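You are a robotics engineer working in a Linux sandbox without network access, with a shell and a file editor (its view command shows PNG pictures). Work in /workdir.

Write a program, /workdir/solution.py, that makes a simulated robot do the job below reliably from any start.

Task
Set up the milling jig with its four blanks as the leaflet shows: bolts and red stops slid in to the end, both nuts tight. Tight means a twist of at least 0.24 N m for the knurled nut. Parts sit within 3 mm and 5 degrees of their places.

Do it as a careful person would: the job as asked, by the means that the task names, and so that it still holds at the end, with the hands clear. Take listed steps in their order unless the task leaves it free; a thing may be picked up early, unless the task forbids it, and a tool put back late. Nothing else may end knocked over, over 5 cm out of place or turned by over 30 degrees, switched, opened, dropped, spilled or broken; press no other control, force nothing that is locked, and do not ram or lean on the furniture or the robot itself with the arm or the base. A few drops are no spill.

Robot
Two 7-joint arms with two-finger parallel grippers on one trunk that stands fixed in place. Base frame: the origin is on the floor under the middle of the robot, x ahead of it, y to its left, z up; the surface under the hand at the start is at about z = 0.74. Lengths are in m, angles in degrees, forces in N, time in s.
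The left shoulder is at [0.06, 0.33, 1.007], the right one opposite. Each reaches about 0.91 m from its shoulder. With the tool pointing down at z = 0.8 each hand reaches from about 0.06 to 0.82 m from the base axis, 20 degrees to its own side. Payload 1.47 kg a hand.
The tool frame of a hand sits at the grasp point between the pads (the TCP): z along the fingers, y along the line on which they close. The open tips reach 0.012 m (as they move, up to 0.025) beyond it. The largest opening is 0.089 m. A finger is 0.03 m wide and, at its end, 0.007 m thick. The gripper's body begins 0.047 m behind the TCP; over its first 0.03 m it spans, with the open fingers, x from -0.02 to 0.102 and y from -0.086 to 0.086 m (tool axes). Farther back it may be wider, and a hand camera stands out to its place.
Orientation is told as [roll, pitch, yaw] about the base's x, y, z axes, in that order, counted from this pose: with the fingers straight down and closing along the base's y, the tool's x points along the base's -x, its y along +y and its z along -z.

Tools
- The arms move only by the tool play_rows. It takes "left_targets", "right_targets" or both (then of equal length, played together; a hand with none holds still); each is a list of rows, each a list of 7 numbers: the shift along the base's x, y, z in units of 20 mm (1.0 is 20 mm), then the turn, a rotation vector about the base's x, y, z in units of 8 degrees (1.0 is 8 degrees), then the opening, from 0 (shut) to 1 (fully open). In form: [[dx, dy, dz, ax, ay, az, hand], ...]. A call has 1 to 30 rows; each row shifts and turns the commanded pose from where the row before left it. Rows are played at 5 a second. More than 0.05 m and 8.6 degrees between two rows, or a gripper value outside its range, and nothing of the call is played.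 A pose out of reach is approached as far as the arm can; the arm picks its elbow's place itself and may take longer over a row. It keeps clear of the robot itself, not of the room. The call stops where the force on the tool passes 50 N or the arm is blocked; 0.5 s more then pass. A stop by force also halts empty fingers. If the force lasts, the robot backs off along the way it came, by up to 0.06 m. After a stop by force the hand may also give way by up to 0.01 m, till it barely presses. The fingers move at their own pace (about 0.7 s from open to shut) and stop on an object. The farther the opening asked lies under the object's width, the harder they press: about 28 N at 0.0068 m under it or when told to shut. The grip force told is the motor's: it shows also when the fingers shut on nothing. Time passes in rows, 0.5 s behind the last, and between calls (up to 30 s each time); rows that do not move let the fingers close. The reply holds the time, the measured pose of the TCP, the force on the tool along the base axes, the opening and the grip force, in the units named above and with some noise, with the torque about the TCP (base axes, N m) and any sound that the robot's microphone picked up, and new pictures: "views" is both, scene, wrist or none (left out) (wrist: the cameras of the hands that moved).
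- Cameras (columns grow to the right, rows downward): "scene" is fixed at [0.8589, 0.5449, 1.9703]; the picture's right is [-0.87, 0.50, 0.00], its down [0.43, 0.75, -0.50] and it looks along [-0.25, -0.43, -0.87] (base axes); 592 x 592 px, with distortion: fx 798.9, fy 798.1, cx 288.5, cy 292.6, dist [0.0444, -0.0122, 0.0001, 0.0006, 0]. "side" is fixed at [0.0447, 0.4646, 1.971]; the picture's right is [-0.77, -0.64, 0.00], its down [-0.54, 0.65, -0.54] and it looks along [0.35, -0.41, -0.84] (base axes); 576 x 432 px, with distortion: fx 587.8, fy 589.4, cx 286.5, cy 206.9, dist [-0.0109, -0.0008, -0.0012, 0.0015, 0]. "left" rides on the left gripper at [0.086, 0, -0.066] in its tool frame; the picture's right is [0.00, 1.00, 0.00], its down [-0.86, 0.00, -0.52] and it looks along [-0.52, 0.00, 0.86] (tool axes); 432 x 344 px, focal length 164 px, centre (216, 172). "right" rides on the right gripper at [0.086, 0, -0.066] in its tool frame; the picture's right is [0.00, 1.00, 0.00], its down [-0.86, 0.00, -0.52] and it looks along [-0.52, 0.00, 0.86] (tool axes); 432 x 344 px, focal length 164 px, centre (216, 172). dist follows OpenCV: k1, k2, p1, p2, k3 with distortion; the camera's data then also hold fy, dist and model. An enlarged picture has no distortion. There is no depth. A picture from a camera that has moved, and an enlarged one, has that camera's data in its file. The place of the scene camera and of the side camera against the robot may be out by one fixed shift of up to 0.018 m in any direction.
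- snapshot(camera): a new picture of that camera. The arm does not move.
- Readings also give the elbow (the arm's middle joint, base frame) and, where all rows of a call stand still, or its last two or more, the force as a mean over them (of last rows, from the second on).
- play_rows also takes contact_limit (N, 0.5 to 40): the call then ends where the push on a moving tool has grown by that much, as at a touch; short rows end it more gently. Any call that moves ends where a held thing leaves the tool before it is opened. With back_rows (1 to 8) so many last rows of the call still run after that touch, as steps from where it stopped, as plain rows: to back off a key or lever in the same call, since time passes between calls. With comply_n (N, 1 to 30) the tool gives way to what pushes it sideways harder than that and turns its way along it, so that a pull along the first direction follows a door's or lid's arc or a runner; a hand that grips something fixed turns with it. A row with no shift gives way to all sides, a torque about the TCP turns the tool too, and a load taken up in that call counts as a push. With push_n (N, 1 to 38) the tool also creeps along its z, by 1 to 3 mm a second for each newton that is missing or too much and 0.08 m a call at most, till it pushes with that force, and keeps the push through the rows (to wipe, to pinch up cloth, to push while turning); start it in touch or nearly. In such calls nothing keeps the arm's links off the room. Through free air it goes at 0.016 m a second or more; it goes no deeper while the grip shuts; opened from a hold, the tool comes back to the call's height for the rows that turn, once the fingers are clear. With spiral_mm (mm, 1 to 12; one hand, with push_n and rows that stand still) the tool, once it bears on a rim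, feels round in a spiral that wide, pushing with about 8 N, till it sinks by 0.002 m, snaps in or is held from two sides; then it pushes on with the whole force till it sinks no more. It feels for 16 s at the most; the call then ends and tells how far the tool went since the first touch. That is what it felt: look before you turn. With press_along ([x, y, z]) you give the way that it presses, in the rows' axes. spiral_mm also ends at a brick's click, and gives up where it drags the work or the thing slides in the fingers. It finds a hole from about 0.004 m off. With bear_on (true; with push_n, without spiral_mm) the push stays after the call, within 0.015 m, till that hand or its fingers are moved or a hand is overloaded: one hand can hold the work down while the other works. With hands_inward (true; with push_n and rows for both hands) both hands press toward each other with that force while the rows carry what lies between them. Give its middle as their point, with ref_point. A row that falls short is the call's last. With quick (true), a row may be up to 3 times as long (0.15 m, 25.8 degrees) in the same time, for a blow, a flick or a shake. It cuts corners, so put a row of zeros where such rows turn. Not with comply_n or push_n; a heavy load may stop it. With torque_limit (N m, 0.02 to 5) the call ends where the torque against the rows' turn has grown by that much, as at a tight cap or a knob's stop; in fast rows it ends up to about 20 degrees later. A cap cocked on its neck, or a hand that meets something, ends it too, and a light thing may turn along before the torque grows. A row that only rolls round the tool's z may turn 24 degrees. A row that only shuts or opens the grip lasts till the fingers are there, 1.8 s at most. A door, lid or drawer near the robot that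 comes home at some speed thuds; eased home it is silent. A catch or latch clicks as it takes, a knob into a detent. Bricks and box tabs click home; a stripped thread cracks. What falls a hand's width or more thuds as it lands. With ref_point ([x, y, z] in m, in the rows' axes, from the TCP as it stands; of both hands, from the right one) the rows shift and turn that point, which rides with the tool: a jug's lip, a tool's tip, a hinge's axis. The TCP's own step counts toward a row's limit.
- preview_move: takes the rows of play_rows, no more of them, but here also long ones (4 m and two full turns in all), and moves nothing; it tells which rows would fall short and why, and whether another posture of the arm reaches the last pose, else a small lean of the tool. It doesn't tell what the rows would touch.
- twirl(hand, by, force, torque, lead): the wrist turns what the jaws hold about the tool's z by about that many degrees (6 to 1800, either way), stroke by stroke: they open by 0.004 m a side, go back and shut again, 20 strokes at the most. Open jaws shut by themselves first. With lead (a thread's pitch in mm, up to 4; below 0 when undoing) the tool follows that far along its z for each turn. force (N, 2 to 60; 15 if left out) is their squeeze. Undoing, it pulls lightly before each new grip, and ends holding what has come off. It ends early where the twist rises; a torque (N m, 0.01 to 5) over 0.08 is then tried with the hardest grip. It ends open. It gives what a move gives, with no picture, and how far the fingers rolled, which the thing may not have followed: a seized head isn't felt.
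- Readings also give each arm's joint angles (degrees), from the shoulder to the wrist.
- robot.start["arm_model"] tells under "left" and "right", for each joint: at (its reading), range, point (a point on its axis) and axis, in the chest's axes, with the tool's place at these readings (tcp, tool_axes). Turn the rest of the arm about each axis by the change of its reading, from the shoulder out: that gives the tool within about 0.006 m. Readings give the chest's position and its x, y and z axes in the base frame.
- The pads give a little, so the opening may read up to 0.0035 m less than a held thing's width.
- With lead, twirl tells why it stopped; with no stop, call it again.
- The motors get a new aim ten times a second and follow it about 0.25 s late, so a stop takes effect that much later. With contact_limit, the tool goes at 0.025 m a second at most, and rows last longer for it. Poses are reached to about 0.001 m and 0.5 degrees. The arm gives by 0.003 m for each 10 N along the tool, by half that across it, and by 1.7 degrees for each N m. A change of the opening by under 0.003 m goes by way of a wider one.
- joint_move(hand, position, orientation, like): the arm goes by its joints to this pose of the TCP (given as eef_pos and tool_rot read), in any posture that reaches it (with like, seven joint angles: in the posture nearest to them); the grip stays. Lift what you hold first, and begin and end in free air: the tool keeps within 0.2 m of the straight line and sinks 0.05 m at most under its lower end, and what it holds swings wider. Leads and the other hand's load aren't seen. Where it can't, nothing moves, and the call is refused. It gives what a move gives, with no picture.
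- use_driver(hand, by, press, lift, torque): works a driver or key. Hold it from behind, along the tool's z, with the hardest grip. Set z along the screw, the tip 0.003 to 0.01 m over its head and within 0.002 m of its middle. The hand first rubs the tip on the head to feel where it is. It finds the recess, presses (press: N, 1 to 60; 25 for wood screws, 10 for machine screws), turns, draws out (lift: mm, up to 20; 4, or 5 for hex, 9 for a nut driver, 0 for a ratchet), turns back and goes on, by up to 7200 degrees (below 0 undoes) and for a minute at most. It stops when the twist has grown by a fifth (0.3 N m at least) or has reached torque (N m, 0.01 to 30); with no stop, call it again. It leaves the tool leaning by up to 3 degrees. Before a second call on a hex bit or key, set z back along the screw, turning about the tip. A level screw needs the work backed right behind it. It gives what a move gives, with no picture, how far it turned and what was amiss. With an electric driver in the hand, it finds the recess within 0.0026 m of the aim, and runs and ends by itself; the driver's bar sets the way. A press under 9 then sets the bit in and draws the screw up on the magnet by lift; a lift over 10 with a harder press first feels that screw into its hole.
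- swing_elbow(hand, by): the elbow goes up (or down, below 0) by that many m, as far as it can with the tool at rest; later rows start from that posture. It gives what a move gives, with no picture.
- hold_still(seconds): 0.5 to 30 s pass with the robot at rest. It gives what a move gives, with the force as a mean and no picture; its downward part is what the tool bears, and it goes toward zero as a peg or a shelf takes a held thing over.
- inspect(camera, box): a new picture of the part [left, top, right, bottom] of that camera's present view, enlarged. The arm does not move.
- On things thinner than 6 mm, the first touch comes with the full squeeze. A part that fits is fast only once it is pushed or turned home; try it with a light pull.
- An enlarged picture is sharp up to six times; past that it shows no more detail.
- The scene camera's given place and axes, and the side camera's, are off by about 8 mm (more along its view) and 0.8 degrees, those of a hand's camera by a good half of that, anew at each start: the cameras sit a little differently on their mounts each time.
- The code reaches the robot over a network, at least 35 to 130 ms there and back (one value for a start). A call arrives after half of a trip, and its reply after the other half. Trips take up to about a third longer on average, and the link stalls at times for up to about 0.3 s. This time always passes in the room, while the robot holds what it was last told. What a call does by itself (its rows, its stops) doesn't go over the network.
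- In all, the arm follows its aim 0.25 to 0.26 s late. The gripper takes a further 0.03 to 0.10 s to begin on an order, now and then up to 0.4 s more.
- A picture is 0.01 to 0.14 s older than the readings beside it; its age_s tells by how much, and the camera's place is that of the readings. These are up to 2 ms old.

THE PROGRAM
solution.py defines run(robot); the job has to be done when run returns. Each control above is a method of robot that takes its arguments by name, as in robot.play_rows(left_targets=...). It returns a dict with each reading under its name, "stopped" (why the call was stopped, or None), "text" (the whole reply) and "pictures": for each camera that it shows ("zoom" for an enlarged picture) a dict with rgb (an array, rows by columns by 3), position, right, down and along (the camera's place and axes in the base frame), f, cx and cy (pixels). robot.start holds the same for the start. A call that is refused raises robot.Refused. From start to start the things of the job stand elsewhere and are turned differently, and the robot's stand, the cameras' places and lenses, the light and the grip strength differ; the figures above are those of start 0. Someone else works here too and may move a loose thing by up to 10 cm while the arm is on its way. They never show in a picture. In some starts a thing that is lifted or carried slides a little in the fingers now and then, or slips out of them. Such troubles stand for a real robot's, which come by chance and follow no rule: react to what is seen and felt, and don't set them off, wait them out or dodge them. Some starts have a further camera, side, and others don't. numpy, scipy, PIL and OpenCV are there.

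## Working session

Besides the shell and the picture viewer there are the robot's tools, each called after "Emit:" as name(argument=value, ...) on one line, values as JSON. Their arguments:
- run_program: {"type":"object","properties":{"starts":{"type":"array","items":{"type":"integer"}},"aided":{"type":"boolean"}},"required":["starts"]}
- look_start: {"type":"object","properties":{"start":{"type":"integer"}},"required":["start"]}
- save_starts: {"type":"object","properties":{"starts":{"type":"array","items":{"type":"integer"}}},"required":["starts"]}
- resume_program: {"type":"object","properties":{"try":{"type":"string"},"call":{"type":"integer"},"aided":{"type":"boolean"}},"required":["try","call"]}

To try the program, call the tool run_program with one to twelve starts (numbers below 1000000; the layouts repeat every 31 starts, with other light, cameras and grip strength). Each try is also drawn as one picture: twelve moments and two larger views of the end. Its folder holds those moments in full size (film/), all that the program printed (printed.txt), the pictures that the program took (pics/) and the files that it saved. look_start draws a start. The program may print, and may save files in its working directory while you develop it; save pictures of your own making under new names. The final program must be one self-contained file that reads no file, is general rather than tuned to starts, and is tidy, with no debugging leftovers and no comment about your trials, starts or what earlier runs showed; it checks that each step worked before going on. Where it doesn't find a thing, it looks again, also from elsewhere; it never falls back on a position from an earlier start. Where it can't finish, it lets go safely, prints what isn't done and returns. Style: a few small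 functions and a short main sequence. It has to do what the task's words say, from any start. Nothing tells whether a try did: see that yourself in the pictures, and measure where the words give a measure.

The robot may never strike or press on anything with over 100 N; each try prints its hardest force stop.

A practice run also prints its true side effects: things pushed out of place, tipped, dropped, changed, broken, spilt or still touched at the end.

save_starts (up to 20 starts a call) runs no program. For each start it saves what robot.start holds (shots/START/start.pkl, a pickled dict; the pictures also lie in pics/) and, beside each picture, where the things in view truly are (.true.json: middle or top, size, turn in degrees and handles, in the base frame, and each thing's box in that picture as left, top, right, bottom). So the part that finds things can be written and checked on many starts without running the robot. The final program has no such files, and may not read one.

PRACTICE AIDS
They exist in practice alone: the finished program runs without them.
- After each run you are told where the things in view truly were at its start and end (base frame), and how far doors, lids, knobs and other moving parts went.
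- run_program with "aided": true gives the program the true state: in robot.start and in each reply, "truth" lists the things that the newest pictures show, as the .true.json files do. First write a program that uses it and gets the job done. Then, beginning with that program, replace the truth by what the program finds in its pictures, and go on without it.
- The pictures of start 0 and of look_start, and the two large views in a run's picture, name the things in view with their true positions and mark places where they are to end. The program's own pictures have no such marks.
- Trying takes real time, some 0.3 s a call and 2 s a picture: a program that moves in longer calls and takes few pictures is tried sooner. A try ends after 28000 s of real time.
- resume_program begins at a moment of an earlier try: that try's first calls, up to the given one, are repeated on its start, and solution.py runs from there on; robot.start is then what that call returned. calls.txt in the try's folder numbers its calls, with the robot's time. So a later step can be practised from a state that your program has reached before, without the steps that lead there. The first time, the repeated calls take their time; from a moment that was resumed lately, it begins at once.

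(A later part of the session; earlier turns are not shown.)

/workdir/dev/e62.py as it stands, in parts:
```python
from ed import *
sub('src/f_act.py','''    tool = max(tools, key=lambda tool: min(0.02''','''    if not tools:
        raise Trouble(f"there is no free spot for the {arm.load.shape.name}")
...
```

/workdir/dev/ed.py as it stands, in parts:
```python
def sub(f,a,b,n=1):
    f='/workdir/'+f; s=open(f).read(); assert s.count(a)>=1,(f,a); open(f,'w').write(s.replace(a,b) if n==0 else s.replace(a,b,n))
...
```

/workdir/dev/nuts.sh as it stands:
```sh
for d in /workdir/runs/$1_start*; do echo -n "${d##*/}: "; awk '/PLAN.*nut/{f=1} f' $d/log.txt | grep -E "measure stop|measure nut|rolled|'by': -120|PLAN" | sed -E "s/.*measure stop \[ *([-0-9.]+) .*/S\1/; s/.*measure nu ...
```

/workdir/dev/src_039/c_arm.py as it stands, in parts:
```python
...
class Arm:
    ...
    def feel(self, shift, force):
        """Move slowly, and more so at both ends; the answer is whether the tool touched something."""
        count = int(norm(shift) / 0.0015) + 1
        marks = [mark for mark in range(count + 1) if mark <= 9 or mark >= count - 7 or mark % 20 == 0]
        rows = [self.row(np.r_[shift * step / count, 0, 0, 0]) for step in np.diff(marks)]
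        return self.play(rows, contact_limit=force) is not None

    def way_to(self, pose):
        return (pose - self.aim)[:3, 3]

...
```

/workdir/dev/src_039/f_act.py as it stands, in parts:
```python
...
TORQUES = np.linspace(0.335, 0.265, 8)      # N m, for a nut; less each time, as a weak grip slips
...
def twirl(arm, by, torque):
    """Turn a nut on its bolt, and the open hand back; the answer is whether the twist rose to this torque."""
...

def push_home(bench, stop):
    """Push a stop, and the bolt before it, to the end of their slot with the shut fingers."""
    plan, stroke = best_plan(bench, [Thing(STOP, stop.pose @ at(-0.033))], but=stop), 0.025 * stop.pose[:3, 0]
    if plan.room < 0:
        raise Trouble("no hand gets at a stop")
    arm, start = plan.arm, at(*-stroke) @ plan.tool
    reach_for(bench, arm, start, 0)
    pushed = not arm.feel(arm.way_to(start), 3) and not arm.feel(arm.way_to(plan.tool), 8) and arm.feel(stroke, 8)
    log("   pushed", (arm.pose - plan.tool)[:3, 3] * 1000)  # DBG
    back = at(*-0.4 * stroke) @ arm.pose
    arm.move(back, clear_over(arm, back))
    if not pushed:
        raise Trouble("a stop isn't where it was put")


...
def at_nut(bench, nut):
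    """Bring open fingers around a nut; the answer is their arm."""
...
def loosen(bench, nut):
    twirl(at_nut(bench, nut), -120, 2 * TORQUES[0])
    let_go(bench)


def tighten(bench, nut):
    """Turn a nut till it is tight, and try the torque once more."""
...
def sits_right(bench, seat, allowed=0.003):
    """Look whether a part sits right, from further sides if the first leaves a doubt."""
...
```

```bash
cd /workdir; sed -n '1058,1215p' runs/039_start58/log.txt | cut -c1-230 | grep -v "^ *$" | head -170
```

```text
  686  827   33    lowered to [ 1.1976 -0.0743  0.7789]
  714  864   33       . twirl {'hand': 'left', 'by': 400, 'force': 15, 'torque': 0.335, 'lead': 1.5} [641.2  90.4 883.1] [120.1   0.1  -0.7] F [-0.1  0.4  0.8] M [ 0.   -0.01 -0.03] o 0.0533 j [  1  38  30  82 -20  64 -26] 
  714  864   33         | fingers rolled: 400.0 | strokes: 4
  715  865   33       . play_rows {'left_targets': 1} [641.2  90.5 883.2] [120.1   0.1  -0.7] F [-0.7 -0.1  0.7] M [-0.01 -0.02  0.04] o 0.051 j [  1  38  29  82 -20  64 -26] 
  715  865   33         scatter [ 0.  -0.1 -0.   0.   0.   0. ] 1
  718  867   33       . play_rows {'left_targets': 8} [639.3  90.9 885.8] [160.    0.1  -0.6] F [ 0.6 -0.1  0.2] M [-0.02  0.04 -0.02] o 0.051 j [  7  37  22  82 -15  64  11] 
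  718  867   33         scatter [ 1.  -1.  -0.  -0.5  0.1 -0.1] 1
  719  870   33       . play_rows {'left_targets': 1} [639.7  90.4 886.1] [160.    0.3  -0.4] F [ 1.2 -1.1  1.4] M [-0.11  0.   -0.01] o 0.0356 j [  6  36  22  82 -15  64  11] 
  719  870   33         scatter [ 0.1  0.  -0.   0.   0.2 -0. ] 2
  721  873   33       . play_rows {'left_targets': 14, 'contact_limit': 5} [639.1  90.6 886.3] [160.    0.2  -0.4] F [-0.6 -0.2 -2.5] M [-0.01  0.01  0.  ] o 0.0356 j [  6  36  22  82 -15  64  11] stopped in row 5 (left hand): TOU
  721  873   33         scatter [ 0.7 -0.2  0.  -0.   0.1 -0. ] 2
  722  874   33       . play_rows {'left_targets': 1} [639.2  90.2 886.5] [160.    0.2  -0.4] F [-0.4 -0.3  0.5] M [ 0.    0.   -0.02] o 0.0462 j [  6  36  22  82 -15  64  11] 
  722  874   33         scatter [ 0.4  0.3 -0.  -0.   0.1 -0. ] 3
  723  874   33       . play_rows {'left_targets': 2} [638.8  89.7 915.9] [160.    0.2  -0.4] F [-0.2  0.1  0.4] M [-0.04  0.02  0.01] o 0.0462 j [  7  35  22  79 -14  68  10] 
  723  874   33         scatter [ 0.4  0.5  0.  -0.   0.  -0. ] 3
  724  876   33       . play_rows {'left_targets': 2} [639.7  90.4 911.7] [160.   -0.2  -0.1] F [ 0.1 -0.7  0.3] M [ 0.   -0.02 -0.01] o 0.0462 j [  7  36  22  79 -14  68  10] 
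  724  876   33         scatter [ 0.2 -0.1  0.  -0.2 -0.2  0. ] 4
  725  877   33       . play_rows {'left_targets': 2} [639.7  91.1 901.7] [160.   -0.2  -0.1] F [-0.6  1.2 -0.4] M [0.   0.   0.01] o 0.0462 j [  7  36  22  80 -14  67  10] 
  725  877   33         scatter [ 0.2 -0.8 -0.  -0.2 -0.2  0. ] 5
  726  878   33       . play_rows {'left_targets': 2} [638.3  89.9 875.6] [160.   -0.2  -0.1] F [-0.7  0.1 -0.8] M [ 0.01  0.04 -0.01] o 0.0462 j [  7  37  22  82 -14  63  11] 
  726  878   33         scatter [ 1.6  0.4 -0.  -0.2 -0.2  0. ] 6
  778  931   33       . twirl {'hand': 'left', 'by': 850.0, 'force': 15, 'torque': 0.265, 'lead': 1.5} [638.5  91.  873.1] [29.5 -0.6 -0.3] F [0.  0.1 0.8] M [-0.03  0.    0.02] o 0.0538 j [  -1   39   33   84  -23   63 -115] 
  778  931   33         | fingers rolled: 850.0 | strokes: 6
  779  933   33       . play_rows {'left_targets': 1} [638.5  91.  873.1] [29.5 -0.6 -0.3] F [ 0.7  0.3 -1.1] M [-0.02  0.02  0.01] o 0.0502 j [  -1   39   33   84  -23   63 -115] 
  779  933   33         scatter [0. 0. 0. 0. 0. 0.] 1
  783  937   33       . play_rows {'left_targets': 19} [639.7  91.4 874.7] [160.1  -0.4   0.1] F [ 0.1 -0.3  0.4] M [-0.01 -0.01 -0.01] o 0.0502 j [16 36  9 82 -6 63  6] 
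  783  937   33         scatter [-0.  -1.2  0.  -0.  -0.4 -0.1] 1
  836  999   33       . twirl {'hand': 'left', 'by': 850.0, 'force': 15, 'torque': 0.265, 'lead': 1.5} [637.2  90.  872.5] [30.1 -0.   0.3] F [ 0.3 -0.4  0.5] M [ 0.06  0.03 -0.04] o 0.0537 j [   1   39   29   83  -20   64 -116] 
  836  999   33         | fingers rolled: 850.0 | strokes: 6
  838 1001   33       . play_rows {'left_targets': 1} [637.2  90.  872.6] [30.1 -0.   0.3] F [-0.5 -0.9 -0.7] M [-0.05  0.03 -0.01] o 0.0508 j [   1   39   29   83  -20   64 -116] 
  838 1001   33         scatter [ 0.  0. -0.  0.  0.  0.] 1
  842 1004   33       . play_rows {'left_targets': 18} [640.7  91.3 874.1] [159.9  -0.1   0.1] F [-0.9 -0.1  0.2] M [-0.02  0.02  0.02] o 0.0508 j [18 36  6 82 -4 62  5] 
  842 1004   33         scatter [-1.  -0.5  0.   0.1  0.1  0.2] 1
  843 1005   33       . play_rows {'left_targets': 1} [640.6  91.3 874.1] [159.9  -0.1   0.1] F [ 0.  -0.1 -0.2] M [0.02 0.   0.01] o 0.0463 j [18 36  6 82 -4 62  4] 
  843 1005   33         scatter [-0.4 -0.2  0.   0.   0.   0.1] 2
  844 1006   33       . play_rows {'left_targets': 2} [640.6  93.6 911. ] [159.9  -0.    0.1] F [ 0.1 -0.5  0.1] M [ 0.01 -0.04 -0.01] o 0.0463 j [18 34  6 80 -4 67  4] 
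  844 1006   33         scatter [ 0.  -2.3  0.   0.   0.1 -0. ] 2
  849 1010   33       . play_rows {'left_targets': 22} [530.3  89.8 913.4] [ 0.   0.1 -0.2] F [-0.3  0.6 -0.5] M [ 0.   -0.02  0.01] o 0.0001 j [  -4   17   34  108  -11   58 -146] 
  849 1010   33         scatter [ 0.8  0.4 -0.   0.2 -0.1  0. ] 3
  850 1011   33       . play_rows {'left_targets': 3} [531.  90. 836.] [ 0.1  0.2 -0.2] F [-0.5  0.  -0.3] M [0.01 0.02 0.02] o 0.0001 j [  -2   24   32  113  -16   48 -142] 
  850 1011   33         scatter [ 0.1  0.2 -0.   0.2 -0.2 -0.1] 4
  854 1015   33       . play_rows {'left_targets': 17, 'contact_limit': 3} [531.3  90.3 807.2] [ 0.1  0.2 -0.2] F [-0.6 -0.3 -0.1] M [-0.01  0.02  0.02] o 0.0001 j [  -1   27   30  114  -19   44 -140] 
  854 1015   33         scatter [-0.2 -0.1  0.   0.2 -0.2 -0.1] 5
  858 1018   33       . play_rows {'left_targets': 17, 'contact_limit': 8} [555.5  89.5 809.2] [ 0.1  0.1 -0.2] F [-0.2  1.  -0.1] M [-0.01 -0.04 -0.02] o 0.0001 j [  -1   30   29  108  -20   47 -141] 
  858 1018   33         scatter [ 0.6  0.7 -0.   0.1 -0.  -0.1] 6
  861 1021   33       . play_rows {'left_targets': 17, 'contact_limit': 8} [565.1  89.1 809.4] [ 0.   0.3 -0.2] F [-0.5  0.3  1.2] M [0.02 0.06 0.  ] o 0.0001 j [   0   32   29  105  -20   48 -142] stopped in row 10 (left hand): T
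  861 1021   33         scatter [-0.   1.  -0.   0.1 -0.2  0.1] 7
  861 1021   33    pushed [ 9.0184 -1.1265  0.2996]
  863 1023   33       . play_rows {'left_targets': 6} [557.4  87.3 910.2] [ 0.   0.3 -0.2] F [-0.5  0.4  0.4] M [ 0.01 -0.02  0.  ] o 0.0001 j [  -3   22   34  102  -14   60 -145] 
  863 1023   33         scatter [-2.3  1.8  0.  -0.   0.  -0. ] 7
  868 1027   33       . play_rows {'left_targets': 22} [640.3  90.3 913.7] [160.   -0.1  -0.2] F [ 0.3 -0.4  1.5] M [0.   0.03 0.  ] o 0.0459 j [19 34  5 79 -3 68  4] 
  868 1027   33         scatter [-0.4 -0.  -0.  -0.2 -0.   0. ] 7
  869 1028   33       . play_rows {'left_targets': 2} [640.5  90.9 900.3] [160.   -0.2  -0.2] F [-0.1 -0.1 -0.4] M [-0.02  0.02 -0.02] o 0.0459 j [18 34  5 80 -4 66  4] 
  869 1028   33         scatter [-0.6 -0.6  0.  -0.3 -0.1  0. ] 7
  870 1028   33       . play_rows {'left_targets': 2} [640.7  89.4 875.8] [160.   -0.2  -0.2] F [ 0.3 -0.2 -0.5] M [-0.01  0.    0.  ] o 0.0459 j [19 36  5 82 -4 62  5] 
  870 1028   33         scatter [-0.8  0.9 -0.  -0.3 -0.1  0. ] 7
  886 1050   33       . twirl {'hand': 'left', 'by': 600, 'force': 15, 'torque': 0.335, 'lead': 1.5} [637.9  90.6 875.6] [61.1 -0.3 -0.1] F [-0.3 -0.5 -1. ] M [-0.02 -0.03 -0.01] o 0.0533 j [  6  37  23  83 -16  63 -87] TIGHT
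  886 1050   33         | fingers rolled: 134.0 | strokes: 3
  887 1052   33       . play_rows {'left_targets': 1} [637.9  90.6 875.5] [61.1 -0.3 -0.1] F [0.4 1.4 0.3] M [ 0.05  0.01 -0.01] o 0.0513 j [  6  37  23  83 -16  63 -87] 
  887 1052   33         scatter [0. 0. 0. 0. 0. 0.] 1
  891 1055   33       . play_rows {'left_targets': 15} [639.9  91.  875.3] [159.8  -0.2  -0.1] F [-0.5  0.5  0. ] M [ 0.01  0.01 -0.01] o 0.0513 j [18 36  5 82 -4 62  4] 
  891 1055   33         scatter [ 0.1 -0.8  0.  -0.1 -0.1  0.2] 1
  903 1069   33       . twirl {'hand': 'left', 'by': 120, 'force': 15, 'torque': 0.325, 'lead': 1.5} [639.9  89.9 875.8] [159.1  -0.2   0.2] F [ 0.5 -0.6 -0.4] M [ 0.01 -0.03  0.01] o 0.0534 j [18 36  6 82 -4 62  4] TIGHT
  903 1069   33         | fingers rolled: 0.0 | strokes: 2
  904 1070   33       . play_rows {'left_targets': 1} [639.9  89.9 875.8] [159.1  -0.2   0.2] F [-0.4  0.2 -0.7] M [ 0.01 -0.03 -0.02] o 0.0508 j [18 36  6 82 -4 62  4] 
  904 1070   33         scatter [0. 0. 0. 0. 0. 0.] 1
  905 1071   33       . play_rows {'left_targets': 2} [639.4  90.9 874.7] [159.6  -0.2   0.2] F [0.5 0.2 0.5] M [ 0.04 -0.01  0.02] o 0.0508 j [18 36  6 83 -4 62  4] 
  905 1071   33         scatter [ 0.5 -0.3  0.   0.2 -0.2  0.3] 1
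  906 1071   33       . play_rows {'left_targets': 1} [639.4  90.9 874.8] [159.6  -0.2   0.2] F [-0.6  0.4  1. ] M [ 0.01 -0.01 -0.01] o 0.0459 j [18 36  6 83 -4 62  4] 
  906 1071   33         scatter [ 0.3 -0.2 -0.   0.1 -0.1  0.2] 2
  907 1072   33       . play_rows {'left_targets': 2} [638.9  90.3 913.2] [159.6  -0.1   0.2] F [-0.4  0.  -0.8] M [ 0.01 -0.01 -0.02] o 0.0459 j [18 34  6 79 -3 67  4] 
  907 1072   33         scatter [ 0.5  0.6 -0.   0.   0.1 -0. ] 2
  912 1076   33       . play_rows {'left_targets': 22} [530.5  91.1 910.7] [ 0.1 -0.2 -0.1] F [ 0.2 -0.2 -0.5] M [-0.01  0.    0.02] o 0 j [  -4   16   34  109  -11   58 -146] 
  912 1076   33         scatter [ 0.6 -0.9  0.   0.1  0.2 -0.1] 3
  914 1077   33       . play_rows {'left_targets': 3} [532.2  90.1 834.1] [ 0.1 -0.1 -0.1] F [0.8 0.3 0.8] M [-0.03 -0.01  0.02] o 0 j [  -2   24   31  113  -16   48 -142] 
  914 1077   33         scatter [-1.1  0.1  0.   0.1  0.1 -0.1] 4
  918 1079   33       . play_rows {'left_targets': 17, 'contact_limit': 3} [530.8  90.6 808.7] [ 0.1 -0.1 -0.1] F [-0.2  0.2  0.2] M [ 0.01  0.01 -0.04] o 0 j [  -1   26   30  114  -18   44 -140] 
  918 1079   33         scatter [ 0.3 -0.4  0.   0.1  0.1 -0.1] 5
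  922 1081   33       . play_rows {'left_targets': 17, 'contact_limit': 8} [557.5  91.  808. ] [ 0.1 -0.1 -0.1] F [ 0.2  0.  -0.6] M [-0.02 -0.03  0.  ] o 0 j [   0   30   29  108  -19   46 -141] 
  922 1081   33         scatter [-1.4 -0.8  0.   0.1  0.1 -0.1] 6
  924 1084   33       . play_rows {'left_targets': 17, 'contact_limit': 8} [563.9  90.5 808.9] [0.  0.1 0. ] F [-0.2  0.4  0.3] M [-0.03  0.   -0.01] o 0 j [   0   31   28  106  -20   48 -142] stopped in row 9 (left hand): TOUCH
  924 1084   33         scatter [ 0.  -0.2 -0.  -0.  -0.1  0.1] 7
  924 1084   33    pushed [ 7.8184  0.2735 -0.2004]
  926 1086   33       . play_rows {'left_targets': 6} [552.1  91.4 909.6] [ 0. -0.  0.] F [-0.3 -0.4  0.2] M [-0.01 -0.01 -0.02] o 0 j [  -3   21   33  104  -13   59 -145] 
  926 1086   33         scatter [ 1.8 -0.9  0.  -0.   0.1 -0. ] 7
  926 1087   33    measure stop [-2.2876 -0.121   0.    ] 0.0341 0.6714
  926 1087   33       pic d079_measure_stop
  933 1092   33       . play_rows {'left_targets': 29} [605.3  90.8 913.8] [-144.    -0.     0.2] F [-0.1  0.8  0.2] M [ 0.01 -0.02  0.01] o 0 j [24 27  0 90  0 63 60] 
  933 1092   33         scatter [-1.9 -0.6 -0.   0.2  0.1  0.2] 7
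  933 1093   34    measure stop [-2.6599 -0.2145  0.    ] 1.05 0.6175
  933 1093   34       pic d080_measure_stop
  937 1097   34       . play_rows {'left_targets': 17} [604.9  90.  912.9] [96.2  0.2 -0.1] F [-0.6  0.4 -0.1] M [-0.03  0.02 -0.04] o 0 j [  9  28  18  90  -9  63 -54] 
  937 1097   34         scatter [-1.5  0.2 -0.   0.2  0.1 -0. ] 7
  937 1097   34    measure stop [-2.1037 -0.2729  0.    ] -0.7466 0.6279
  937 1097   34       pic d081_measure_stop
  940 1099   34       . play_rows {'left_targets': 10} [641.5  91.  911.5] [160.   -0.    0.1] F [-0.8  0.5  0.4] M [ 0.    0.   -0.03] o 0.0457 j [17 34  7 79 -4 67  5] 
  940 1099   34         scatter [-1.6 -0.7  0.   0.1 -0.   0. ] 7
  941 1100   34       . play_rows {'left_targets': 2} [640.7  90.6 901.1] [159.9  -0.    0.1] F [ 0.4  0.2 -0.7] M [ 0.02  0.04 -0.05] o 0.0457 j [17 34  7 80 -4 66  5] 
  941 1100   34         scatter [-0.8 -0.3 -0.   0.1 -0.   0.1] 7
  942 1100   34       . play_rows {'left_targets': 2} [641.2  90.9 874.7] [159.9  -0.    0.1] F [-0.5  0.5 -0.1] M [-0.02 -0.02 -0.03] o 0.0457 j [17 36  7 82 -4 62  5] 
  942 1100   34         scatter [-1.3 -0.6  0.   0.1 -0.   0.1] 7
  953 1120   34       . twirl {'hand': 'left', 'by': -120, 'force': 15, 'torque': 0.67, 'lead': -1.5} [637.3  93.3 875.1] [-80.4  -0.    0.1] F [-0.1 -0.1 -0.3] M [ 0.02 -0.01 -0.01] o 0.0526 j [ 33  35 -14  84   9  62 116] 
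  953 1120   34         | fingers rolled: -120.0 | strokes: 2
  954 1121   34       . play_rows {'left_targets': 1} [637.3  93.3 875.1] [-80.4  -0.    0.1] F [0.4 0.2 1. ] M [0.02 0.01 0.  ] o 0.0506 j [ 33  35 -14  84   9  62 116] 
  954 1121   34         scatter [0. 0. 0. 0. 0. 0.] 1
  958 1124   34       . play_rows {'left_targets': 17} [640.1  90.6 874.8] [160.1  -0.    0. ] F [ 0.7 -0.5  0. ] M [-0.02 -0.01  0.02] o 0.0506 j [17 36  7 83 -5 62  5] 
  958 1124   34         scatter [-0.1 -0.3 -0.  -0.   0.  -0.1] 1
  959 1125   34       . play_rows {'left_targets': 1} [640.1  90.6 875. ] [160.2  -0.    0. ] F [-0.3 -0.1 -0.3] M [ 0.01 -0.02  0.01] o 0.0457 j [17 36  7 83 -5 62  5] 
  959 1125   34         scatter [-0.  -0.1 -0.  -0.   0.  -0.1] 2
  960 1126   34       . play_rows {'left_targets': 2} [640.4  90.1 912.1] [160.2   0.1   0. ] F [ 0.  -0.5 -1.1] M [-0.03 -0.02  0.01] o 0.0457 j [17 34  7 79 -4 67  5] 
  960 1126   34         scatter [-0.3  0.5 -0.   0.   0.1 -0. ] 2
  965 1129   34       . play_rows {'left_targets': 22} [531.5  90.6 911.8] [ 0.2 -0.2 -0.2] F [ 0.5 -0.9  0.2] M [0. 0. 0.] o 0 j [  -5   17   35  109  -11   58 -145] 
  965 1129   34         scatter [-0.4 -0.4  0.   0.2  0.2 -0.2] 3
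  966 1130   34       . play_rows {'left_targets': 3} [530.3  89.3 835.3] [-0.1  0.2 -0.1] F [-0.1 -0.2 -0.1] M [0.04 0.02 0.  ] o 0 j [  -3   24   33  113  -17   48 -141] 
  966 1130   34         scatter [ 0.8  0.9 -0.   0.1 -0.2  0.1] 4
  971 1132   34       . play_rows {'left_targets': 17, 'contact_limit': 3} [532.1  90.7 807.8] [-0.1  0.1 -0.1] F [-0.7  0.7  0.2] M [-0.02 -0.03  0.02] o 0 j [  -2   27   31  113  -20   45 -140] 
  971 1132   34         scatter [-1.  -0.5  0.   0.1 -0.1  0.1] 5
  975 1135   34       . play_rows {'left_targets': 17, 'contact_limit': 8} [556.5  90.2 809.7] [-0.1  0.2 -0.1] F [ 0.4 -0.7  0. ] M [ 0.01  0.01 -0.05] o 0 j [  -2   31   30  108  -20   47 -141] 
  975 1135   34         scatter [-0.4  0.  -0.   0.1 -0.1  0.1] 6
  977 1138   34       . play_rows {'left_targets': 17, 'contact_limit': 8} [564.4  90.1 809.2] [-0.1  0.1 -0.1] F [-1.6  0.   0.5] M [ 0.01  0.01 -0.06] o 0 j [  -1   32   30  106  -21   48 -141] stopped in row 8 (left hand): TOUC
  977 1138   34         scatter [-0.   0.1  0.   0.1 -0.   0.1] 7
  977 1138   34    pushed [ 8.3184 -0.1265  0.0996]
  979 1140   34       . play_rows {'left_targets': 6} [554.5  91.5 910.7] [-0.1  0.1 -0.1] F [-1.2 -0.8 -0.1] M [-0.01  0.01  0.  ] o 0 j [  -5   21   35  103  -14   60 -145] 
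  979 1140   34         scatter [-0.1 -1.4  0.  -0.   0.   0. ] 7
  984 1143   34       . play_rows {'left_targets': 22} [640.   90.6 913.6] [160.4  -0.2   0. ] F [-0.3  0.1  0. ] M [0.01 0.01 0.  ] o 0.0461 j [18 34  6 79 -4 68  5] 
  984 1143   34         scatter [-0.1 -0.3 -0.  -0.1 -0.2 -0.4] 7
  985 1144   34       . play_rows {'left_targets': 2} [639.8  89.3 900.7] [160.3  -0.2  -0. ] F [-0.7 -0.2 -0.6] M [-0.01  0.   -0.01] o 0.0461 j [18 34  6 80 -4 66  5] 
  985 1144   34         scatter [ 0.1  1.  -0.  -0.1 -0.2 -0.3] 7
  986 1145   34       . play_rows {'left_targets': 2} [639.5  90.3 876.1] [160.3  -0.2  -0. ] F [ 0.5  0.6 -0.3] M [0.01 0.04 0.01] o 0.0461 j [18 36  6 82 -4 62  5] 
  986 1145   34         scatter [ 0.4 -0.  -0.  -0.1 -0.2 -0.3] 7
 1001 1163   34       . twirl {'hand': 'left', 'by': 600, 'force': 15, 'torque': 0.335, 'lead': 1.5} [638.2  90.8 875.9] [85.  -0.   0.1] F [-0.1  0.5 -0.8] M [ 0.01 -0.01  0.02] o 0.0523 j [  8  37  20  83 -13  63 -65] TIGHT
 1001 1163   34         | fingers rolled: 110.0 | strokes: 3
 1002 1164   34       . play_rows {'left_targets': 1} [638.2  90.8 875.9] [85.  -0.   0.1] F [-0.1 -0.5  0.4] M [-0.02  0.03 -0.02] o 0.0506 j [  8  37  20  83 -13  63 -65] 
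 1002 1164   34         scatter [0. 0. 0. 0. 0. 0.] 1
 1006 1166   34       . play_rows {'left_targets': 12} [640.2  90.1 875.5] [159.9  -0.    0. ] F [-0.3  0.2  0.9] M [ 0.02  0.01 -0.03] o 0.0506 j [18 36  6 82 -4 62  5] 
 1006 1166   34         scatter [-0.4  0.2  0.   0.   0.   0.2] 1
 1018 1179   34       . twirl {'hand': 'left', 'by': 120, 'force': 15, 'torque': 0.325, 'lead': 1.5} [639.8  89.8 875.8] [143.6   0.1   0.1] F [ 0.4 -0.6  0. ] M [-0.01 -0.01 -0.03] o 0.0546 j [ 16  36   9  83  -6  62 -10] TIGHT
 1018 1179   34         | fingers rolled: 1.0 | strokes: 2
 1020 1179   34       . play_rows {'left_targets': 1} [639.8  89.8 875.8] [143.6   0.1   0.1] F [0.2 0.  0.2] M [0.02 0.01 0.05] o 0.0514 j [ 16  36   9  83  -6  62 -10] 
 1020 1179   34         scatter [0. 0. 0. 0. 0. 0.] 1
 1021 1180   34       . play_rows {'left_targets': 5} [640.5  90.  875.3] [159.9   0.2   0.1] F [ 1.   0.  -0.2] M [0.04 0.03 0.02] o 0.0514 j [18 36  6 83 -4 62  5] 
 1021 1180   34         scatter [-0.5  0.2  0.   0.2  0.2  0.1] 1
 1022 1181   34       . play_rows {'left_targets': 1} [640.3  90.1 874.3] [159.9   0.1   0.1] F [-0.5 -0.3  0.1] M [ 0.02 -0.01 -0.04] o 0.0468 j [18 36  6 83 -4 62  5] 
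 1022 1181   34         scatter [-0. -0.  0.  0. -0.  0.] 2
 1023 1182   34       . play_rows {'left_targets': 2} [639.8  90.3 914.2] [159.9   0.3   0.1] F [ 0.2 -0.2  0.6] M [ 0.   -0.02  0.02] o 0.0468 j [18 33  6 80 -4 67  4] 
 1023 1182   34         scatter [ 0.5 -0.2 -0.   0.1  0.2  0. ] 2
 1028 1185   34       . play_rows {'left_targets': 22} [531.9  89.7 911.5] [ 0.4 -0.3 -0.1] F [ 0.3 -0.2  0.2] M [0.   0.01 0.01] o 0 j [  -4   17   34  108  -11   58 -145] 
 1028 1185   34         scatter [-0.8  0.5  0.   0.1  0.3 -0.4] 3
 1030 1185   34       . play_rows {'left_targets': 3} [529.8  89.8 834. ] [-0.   0.1  0.1] F [-0.3 -0.4  0.7] M [ 0.02  0.03 -0.03] o 0 j [  -2   24   32  113  -17   48 -141] 
 1030 1185   34         scatter [ 1.3  0.4  0.  -0.1 -0.1  0. ] 4
 1034 1188   34       . play_rows {'left_targets': 17, 'contact_limit': 3} [530.7  90.8 808.4] [-0.   0.1  0.1] F [ 0.1  0.2 -0.6] M [ 0.01 -0.01  0.  ] o 0 j [  -2   27   30  114  -19   45 -140] 
 1034 1188   34         scatter [ 0.4 -0.6  0.  -0.1 -0.1  0. ] 5
 1038 1190   34       . play_rows {'left_targets': 17, 'contact_limit': 8} [556.9  90.1 808.2] [-0.   0.1  0.1] F [-0.3  0.2 -0.7] M [ 0.   -0.01  0.  ] o 0 j [  -1   31   29  108  -20   47 -141] 
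 1038 1190   34         scatter [-0.8  0.1  0.  -0.1 -0.1  0. ] 6
 1040 1192   34       . play_rows {'left_targets': 17, 'contact_limit': 8} [564.1  89.8 808.8] [-0.   0.1  0.1] F [-2.2  1.3  0.2] M [0.   0.06 0.  ] o 0 j [   0   32   29  106  -20   48 -141] stopped in row 8 (left hand): TOUCH
 1040 1192   34         scatter [-0.   0.4 -0.  -0.1 -0.1  0. ] 7
 1040 1192   34    pushed [ 8.0184 -0.4265 -0.3004]
 1042 1194   34       . play_rows {'left_targets': 6} [553.4  90.1 911.3] [ 0. -0.  0.] F [ 0.5  0.2 -0.1] M [-0.01  0.   -0.01] o 0 j [  -4   21   34  103  -13   60 -145] 
```

```bash
cd /workdir; for r in 033 034 035 039; do bash dev/nuts.sh $r | cut -c1-200; done
```

```text
033_start156: ||| r1090 r734 r1 S-0.4 n-6. n-0.3 | r1080 r723 r2 S-1.1 S-1.0 n-0.9 
033_start161: | r1070 r738 r2 S-0.3 n-4. n-0.0 | r1060 r728 r11 S-0.4 n-6.8 n-0.2 
033_start164: || r1070 r754 r17 S-3.5 S-2.2 S-2.8 UNDO r106 r1 S-1.4 S-1.0 n-1.4 | r1060 r769 r1 S-1.5 S-1.2 S-1.3 n-1.6 
033_start165: | r1060 r738 r31 S-1.8 S-1.9 S-1.5 UNDO r106 r1 S-0.8 n-6. n-0.1 | r1060 r754 r1 S-0.2 n-6. n-0.2 
033_start166: | r1070 r754 r17 S-0.6 n-6. n0.01 | r1050 r729 r2 S-0.8 n-6. n-0.4 
033_start167: | r1060 r728 r11 S-0.1 n1.39 n0.37 | r1060 r754 r2 S-0.4 n-6.0 n-0.0 
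033_start168: | r1080 r738 r1 S-1.8 S-1.6 S-1.6 UNDO r84 r1 S-0.7 n-6. n-0.5 || r1060 r728 r1 S-0.5 n-6. n-0.0 
033_start169: | r1060 r730 r1 S-0.0 n-6. n0.11 | r1060 r728 r2 S-0.2 n-6. n-0.0 
033_start170: ||| r1090 r690 r1 S-0.9 n-6. n-1.0 | r1080 r724 r2 S-0.2 n-6. n0.02 
033_start171: || r1070 r753 r21 S-1.4 S-1.5 S-1.6 UNDO r173 r1 S0.00 n-6. n0.05 || r1070 r738 r1 S-1.7 S-1.6 S-2.2 UNDO r106 r2 S-0.6 n0.48 n-0.2 
033_start173: | r1060 r754 r1 S-2.4 S-2.3 S-2.9 UNDO r316 r120 r120 r120 r29 S-0.9 n-6. n-0.8 | r1070 r738 r31 S-2.7 S-2.9 S-3.1 UNDO r119 r116 S-2.5 S-2.1 S-2.4 UNDO r353 r120 r120 r59 S-1.9 S-2.0 S-
033_start174: | r1060 r729 r1 S-0.4 n-6. n-0.5 | r1060 r770 r1 S-0.7 n-6. n-0.5 
034_start164: || r850 r850 r106 r1 S-1.0 n6.99 n-0.3 | r850 r850 r106 r1 S-1.4 S-0.9 n-0.9 
034_start173: | r850 r850 r112 r120 r120 r67 S-0.9 n-6. n-0.4 | r850 r850 r79 r11 S-0.5 n-6. n-0.3 
034_start186: | r850 r850 r142 r1 S-0.6 n-6. n0.25 | r850 r850 r113 r1 S-0.4 n-6. n0.21 
034_start187: || r850 r850 r115 r22 S-0.9 n4.44 n-0.4 | r850 r850 r110 r1 S-0.5 n-5.8 n0.10 
034_start188: | r850 r850 r101 r1 S-0.2 n1.45 n-0.3 | r850 r850 r106 r1 S-0.8 S-0.4 n-0.0 
034_start189: | r850 r850 r115 r1 S-0.1 n-6. n0.18 | r850 r850 r115 r1 S-0.7 n-6. n-0.5 
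034_start190: || r850 r850 r130 r17 S-0.4 n-6. n-0.0 || r850 r850 r106 r18 S-0.1 n-6. n-0.3 
034_start191: | r850 r850 r112 r2 S-0.2 S-0.2 n-0.0 | r850 r850 r113 r2 S-0.3 n-6. n-0.0 
034_start192: | r850 r850 r107 r17 S-1.0 n-6. n-0.9 | r850 r850 r113 r17 S-0.1 n-6. n0.18 
034_start193: || r850 r850 r110 r2 S-0.6 n-6. n-1.0 | r850 r850 r106 r1 S-0.8 n4.60 n0.21 
034_start194: | r850 r850 r140 r2 S-0.6 n-6. n-0.6 | r850 r850 r85 r1 S-0.2 n-6. n0.33 
034_start196: | r850 r850 r107 r1 S-0.8 n-6. n-0.2 | r850 r850 r112 r11 S-0.2 n-6. n-0.2 
035_start195: || r850 r850 r106 r11 S-0.5 n-6. n-0.4 | r850 r850 r106 r2 S-0.6 S-0.1 n0.23 
035_start197: | r850 r850 r141 r1 S-0.7 n-6.1 n0.07 | r850 r850 r113 r1 S-0.7 S-0.2 n0.10 
035_start198: | r850 r850 r113 r16 S-0.8 n-6. n-0.2 ||| r850 r850 r88 r1 S-0.4 n-6. n-0.2 
035_start199: | r850 r850 r106 r1 S0.45 n6.43 n0.05 || r850 r850 r112 r1 S-0.5 n6.08 n-0.1 
035_start200: | r850 r850 r113 r1 S-0.0 n-0.0 n0.37 | r850 r850 r112 r2 S-1.1 S-1.0 S-0.9 n-1.1 
035_start201: | r850 r850 r115 r1 S-0.5 n-6. n-0.2 || r850 r850 r111 r17 S-1.0 S-0.9 n-0.3 
035_start202: || r850 r850 r80 r2 S-0.8 S-0.4 n-0.3 ||| r850 r850 r107 r1 S-0.5 n-6. n-0.2 
035_start203: | r850 r850 r141 r1 S-0.7 n5.53 n0.24 | r850 r850 r88 r1 S-0.5 n-6.1 n0.30 
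035_start204: | r850 r850 r88 r2 S-0.6 n6.62 n-0.0 | r850 r850 r106 r1 S-0.5 n-6.8 n0.21 
035_start205: | r850 r850 r87 r1 S-1.0 S-0.8 n-0.6 | r850 r850 r112 r17 S-0.5 n-6. n-0.0 
035_start206: | r850 r850 r164 r17 S-1.3 S-1.3 S-0.6 n-0.8 | r850 r850 r115 r1 S-0.2 n4.02 n-0.1 
035_start219: | r850 r850 r107 r11 S-0.5 n-6. n0.06 | r850 r850 r106 r22 S-1.3 S-1.1 S-2.1 n-1.5 
039_start27: | r850 r850 r148 r1 S-0.6 n-6.6 n-0.5 | r850 r850 r128 r2 S-0.9 S-0.9 n-1.1 
039_start52: | r850 r850 r106 r1 S-0.6 n1.71 n-0.4 || r850 r850 r127 r11 S-0.8 S-0.8 n-0.4 
039_start53: | r850 r850 r112 r17 S-0.6 n-6. n-0.0 | r850 r850 r188 r39 S-0.4 n-6. n-0.2 
039_start54: | r850 r850 r112 r1 S-0.3 n-6.0 n-0.2 || r850 r850 r89 r2 S0.21 n-6. n-0.1 
039_start55: | r850 r850 r107 r11 S-0.2 n-6. n-0.0 || r850 r850 r112 r22 S-1.0 n-6. n-0.9 
039_start57: | r850 r850 r110 r21 S-0.6 n-6. n0.17 | r850 r850 r106 r11 S-0.6 n6. n-0.0 
039_start58: | r850 r850 r134 r0 S-2.2 S-2.6 S-2.1 UNDO r110 r1 S-1.7 S-2.5 S-1.9 UNDO r180 r0 S-2.1 S-2.4 S-1.9 UNDO r110 r2 S-1.9 S-2.5 S-2.0 UNDO r27 r1 S-2.0 S-2.6 S-2.2 r1 r1 r1 r1 S-2.0 S-2.7 S-
039_start59: | r850 r850 r142 r1 S-0.3 S-0.1 n0.32 | r850 r850 r112 r1 S-0.7 S-0.1 n0.05 
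039_start60: | r850 r850 r112 r1 S-0.2 n1.29 n-0.1 | r850 r850 r140 r1 S-0.2 n1.95 n-0.1 
039_start61: | r850 r850 r142 r120 r11 S-0.1 S-0.0 n0.45 || r850 r850 r127 r63 S0.01 n1.77 n0.36 
039_start85: || r850 r850 r106 r2 S-0.7 n-6. n-0.2 || r850 r850 r89 r1 S0.11 n-6. n0.00 
039_start89: | r850 r850 r86 r2 S-1.0 S-0.8 n-0.1 | r850 r850 r141 r1 S-0.9 n-6. n0.14 
```

```bash
cd /workdir/dev && python - <<'E'
from ed import *
import os
os.chdir('/workdir')
sub('src/f_act.py','def push_home(bench, stop):','def push_home(bench, stop, force=8):')
sub('src/f_act.py','and not arm.feel(arm.way_to(plan.tool), 8) and arm.feel(stroke, 8)','and not arm.feel(arm.way_to(plan.tool), 8) and arm.feel(stroke, force)')
sub('src/f_act.py','twirl(at_nut(bench, nut), -120, 2 * TORQUES[0])','twirl(at_nut(bench, nut), -240, 2 * TORQUES[0])')
sub('src/f_act.py','''        push_home(bench, stop)
        tighten(bench, nut)
        push_home(bench, stop)
''','''        push_home(bench, stop, 8 + 3 * attempt)
        tighten(bench, nut)
        push_home(bench, stop)
        if len(bench.mounted) == 19 and attempt < 4: sits_right(bench, stop, 0.0016); continue  # DBG
''')
E
cd /workdir; diff -r src dev/src_039; ./build.sh; grep -n "def feel" -A22 src/c_arm.py
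```

```text
diff -r src/f_act.py dev/src_039/f_act.py
382c382
< def push_home(bench, stop, force=8):
---
> def push_home(bench, stop):
389c389
<     pushed = not arm.feel(arm.way_to(start), 3) and not arm.feel(arm.way_to(plan.tool), 8) and arm.feel(stroke, force)
---
>     pushed = not arm.feel(arm.way_to(start), 3) and not arm.feel(arm.way_to(plan.tool), 8) and arm.feel(stroke, 8)
429c429
<     twirl(at_nut(bench, nut), -240, 2 * TORQUES[0])
---
>     twirl(at_nut(bench, nut), -120, 2 * TORQUES[0])
448c448
<         push_home(bench, stop, 8 + 3 * attempt)
---
>         push_home(bench, stop)
451d450
<         if len(bench.mounted) == 19 and attempt < 4: sits_right(bench, stop, 0.0016); continue  # DBG
  2119  12778 100348 solution.py
176:    def feel(self, shift, force):
177-        """Move slowly, and more so at both ends; the answer is whether the tool touched something."""
178-        count = int(norm(shift) / 0.0015) + 1
179-        marks = [mark for mark in range(count + 1) if mark <= 9 or mark >= count - 7 or mark % 20 == 0]
180-        rows = [self.row(np.r_[shift * step / count, 0, 0, 0]) for step in np.diff(marks)]
181-        return self.play(rows, contact_limit=force) is not None
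182-
183-    def way_to(self, pose):
184-        return (pose - self.aim)[:3, 3]
185-
186-    def reach(self, pose):
187-        for _ in range(3):
188-            if norm(self.way_to(pose)) < 0.004 and norm(pose - self.pose) < 0.03:
189-                return
190-            self.move(pose)
191-        raise self.failure(pose, "doesn't get to its place")
192-
193-    def grip(self, opening):
194-        self.asked = opening
195-        self.play([self.row()])
196-
197-    def regrip(self, shift):
198-        """Let the load stand by itself for a moment, grip it again and shift it."""
```

Emit:
run_program(starts=[58,173])

```text
start 58: the program ran to its end; ended at 1715 s after 608 calls; force stops 0; side effects: none; picture: runs/040_start58/film.png
truly, at the start (base frame, m): bronze liner middle [0.447, 0.035, 0.757], turned 144.0 degrees; flanged blank middle [0.706, 0.089, 0.771], turned 115.0 degrees; bronze liner middle [0.673, 0.429, 0.757], turned -46.0 degrees; flanged blank middle [0.747, 0.211, 0.771], turned -112.0 degrees; bronze liner middle [0.609, 0.241, 0.757], turned -139.0 degrees; flanged blank middle [0.563, 0.525, 0.771], turned -19.0 degrees; bronze liner middle [0.527, 0.322, 0.757], turned -72.0 degrees; flanged blank middle [0.801, 0.347, 0.771], turned -21.0 degrees; slot bolt middle [0.801, -0.157, 0.79], turned -92.0 degrees; slot stop middle [0.714, -0.053, 0.76], turned 136.0 degrees; bridge clamp middle [0.698, -0.399, 0.747], turned 105.0 degrees; thick washer middle [0.908, -0.268, 0.744], turned 87.0 degrees; slot bolt middle [0.739, -0.232, 0.79], turned -66.0 degrees; slot stop middle [0.625, -0.209, 0.76], turned -80.0 degrees; bridge clamp middle [0.425, -0.424, 0.747], turned -79.0 degrees; thick washer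 middle [0.56, -0.272, 0.744], turned 79.0 degrees
truly, at the end (base frame, m): bronze liner middle [0.64, -0.135, 0.777], turned 144.0 degrees; flanged blank middle [0.64, -0.046, 0.791], turned 106.0 degrees; bronze liner middle [0.641, 0.134, 0.777], turned -76.0 degrees; flanged blank middle [0.641, 0.045, 0.791], turned -132.0 degrees; bronze liner middle [0.641, 0.045, 0.777], turned -159.0 degrees; flanged blank middle [0.64, -0.136, 0.791], turned -89.0 degrees; bronze liner middle [0.64, -0.045, 0.777], turned -112.0 degrees; flanged blank middle [0.641, 0.134, 0.791], turned -41.0 degrees; slot bolt middle [0.64, -0.09, 0.811], turned -94.0 degrees; slot stop middle [0.603, -0.089, 0.78], turned -90.0 degrees; bridge clamp middle [0.639, 0.091, 0.829], turned 90.0 degrees; thick washer middle [0.64, -0.09, 0.84], turned 109.0 degrees; slot bolt middle [0.639, 0.09, 0.811], turned -94.0 degrees; slot stop middle [0.602, 0.09, 0.78], turned -90.0 degrees; bridge clamp middle [0.64, -0.09, 0.829], turned -90.0 degrees; thick washer middle [0.639, 0.091, 0.84], turned 108.0 degrees
The jig is set up.

start 173: the program ran to its end; ended at 1857 s after 640 calls; force stops 0; side effects: none; picture: runs/040_start173/film.png
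truly, at the start (base frame, m): bronze liner middle [0.407, 0.189, 0.757], turned -159.0 degrees; flanged blank middle [0.641, 0.219, 0.771], turned -35.0 degrees; bronze liner middle [0.551, 0.24, 0.757], turned -175.0 degrees; flanged blank middle [0.728, -0.044, 0.771], turned 70.0 degrees; bronze liner middle [0.627, 0.311, 0.757], turned -79.0 degrees; flanged blank middle [0.708, 0.116, 0.771], turned -5.0 degrees; bronze liner middle [0.735, 0.434, 0.757], turned 17.0 degrees; flanged blank middle [0.425, -0.015, 0.771], turned 179.0 degrees; slot bolt middle [0.79, -0.301, 0.79], turned -119.0 degrees; slot stop middle [0.73, -0.212, 0.76], turned -69.0 degrees; bridge clamp middle [0.648, -0.494, 0.747], turned 56.0 degrees; thick washer middle [0.454, -0.114, 0.744], turned -72.0 degrees; slot bolt middle [0.638, -0.271, 0.79], turned -87.0 degrees; slot stop middle [0.54, -0.34, 0.76], turned -102.0 degrees; bridge clamp middle [0.821, -0.427, 0.747], turned 144.0 degrees; thick washer middle [0.79, -0.121, 0.744], turned -78.0 degrees
truly, at the end (base frame, m): bronze liner middle [0.64, -0.185, 0.777], turned -169.0 degrees; flanged blank middle [0.641, -0.005, 0.791], turned -54.0 degrees; bronze liner middle [0.641, -0.095, 0.777], turned 162.0 degrees; flanged blank middle [0.641, -0.095, 0.791], turned 50.0 degrees; bronze liner middle [0.641, -0.005, 0.777], turned -109.0 degrees; flanged blank middle [0.641, 0.085, 0.791], turned -15.0 degrees; bronze liner middle [0.64, 0.085, 0.777], turned -24.0 degrees; flanged blank middle [0.64, -0.184, 0.791], turned 168.0 degrees; slot bolt middle [0.64, -0.14, 0.811], turned -94.0 degrees; slot stop middle [0.603, -0.139, 0.78], turned -90.0 degrees; bridge clamp middle [0.64, 0.04, 0.829], turned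 90.0 degrees; thick washer middle [0.64, 0.04, 0.84], turned -72.0 degrees; slot bolt middle [0.64, 0.04, 0.811], turned -94.0 degrees; slot stop middle [0.603, 0.04, 0.78], turned -90.0 degrees; bridge clamp middle [0.64, -0.139, 0.829], turned 89.0 degrees; thick washer middle [0.64, -0.139, 0.84], turned -80.0 degrees
Trouble: the right hand no longer finds a liner where it was
The jig is set up.
```

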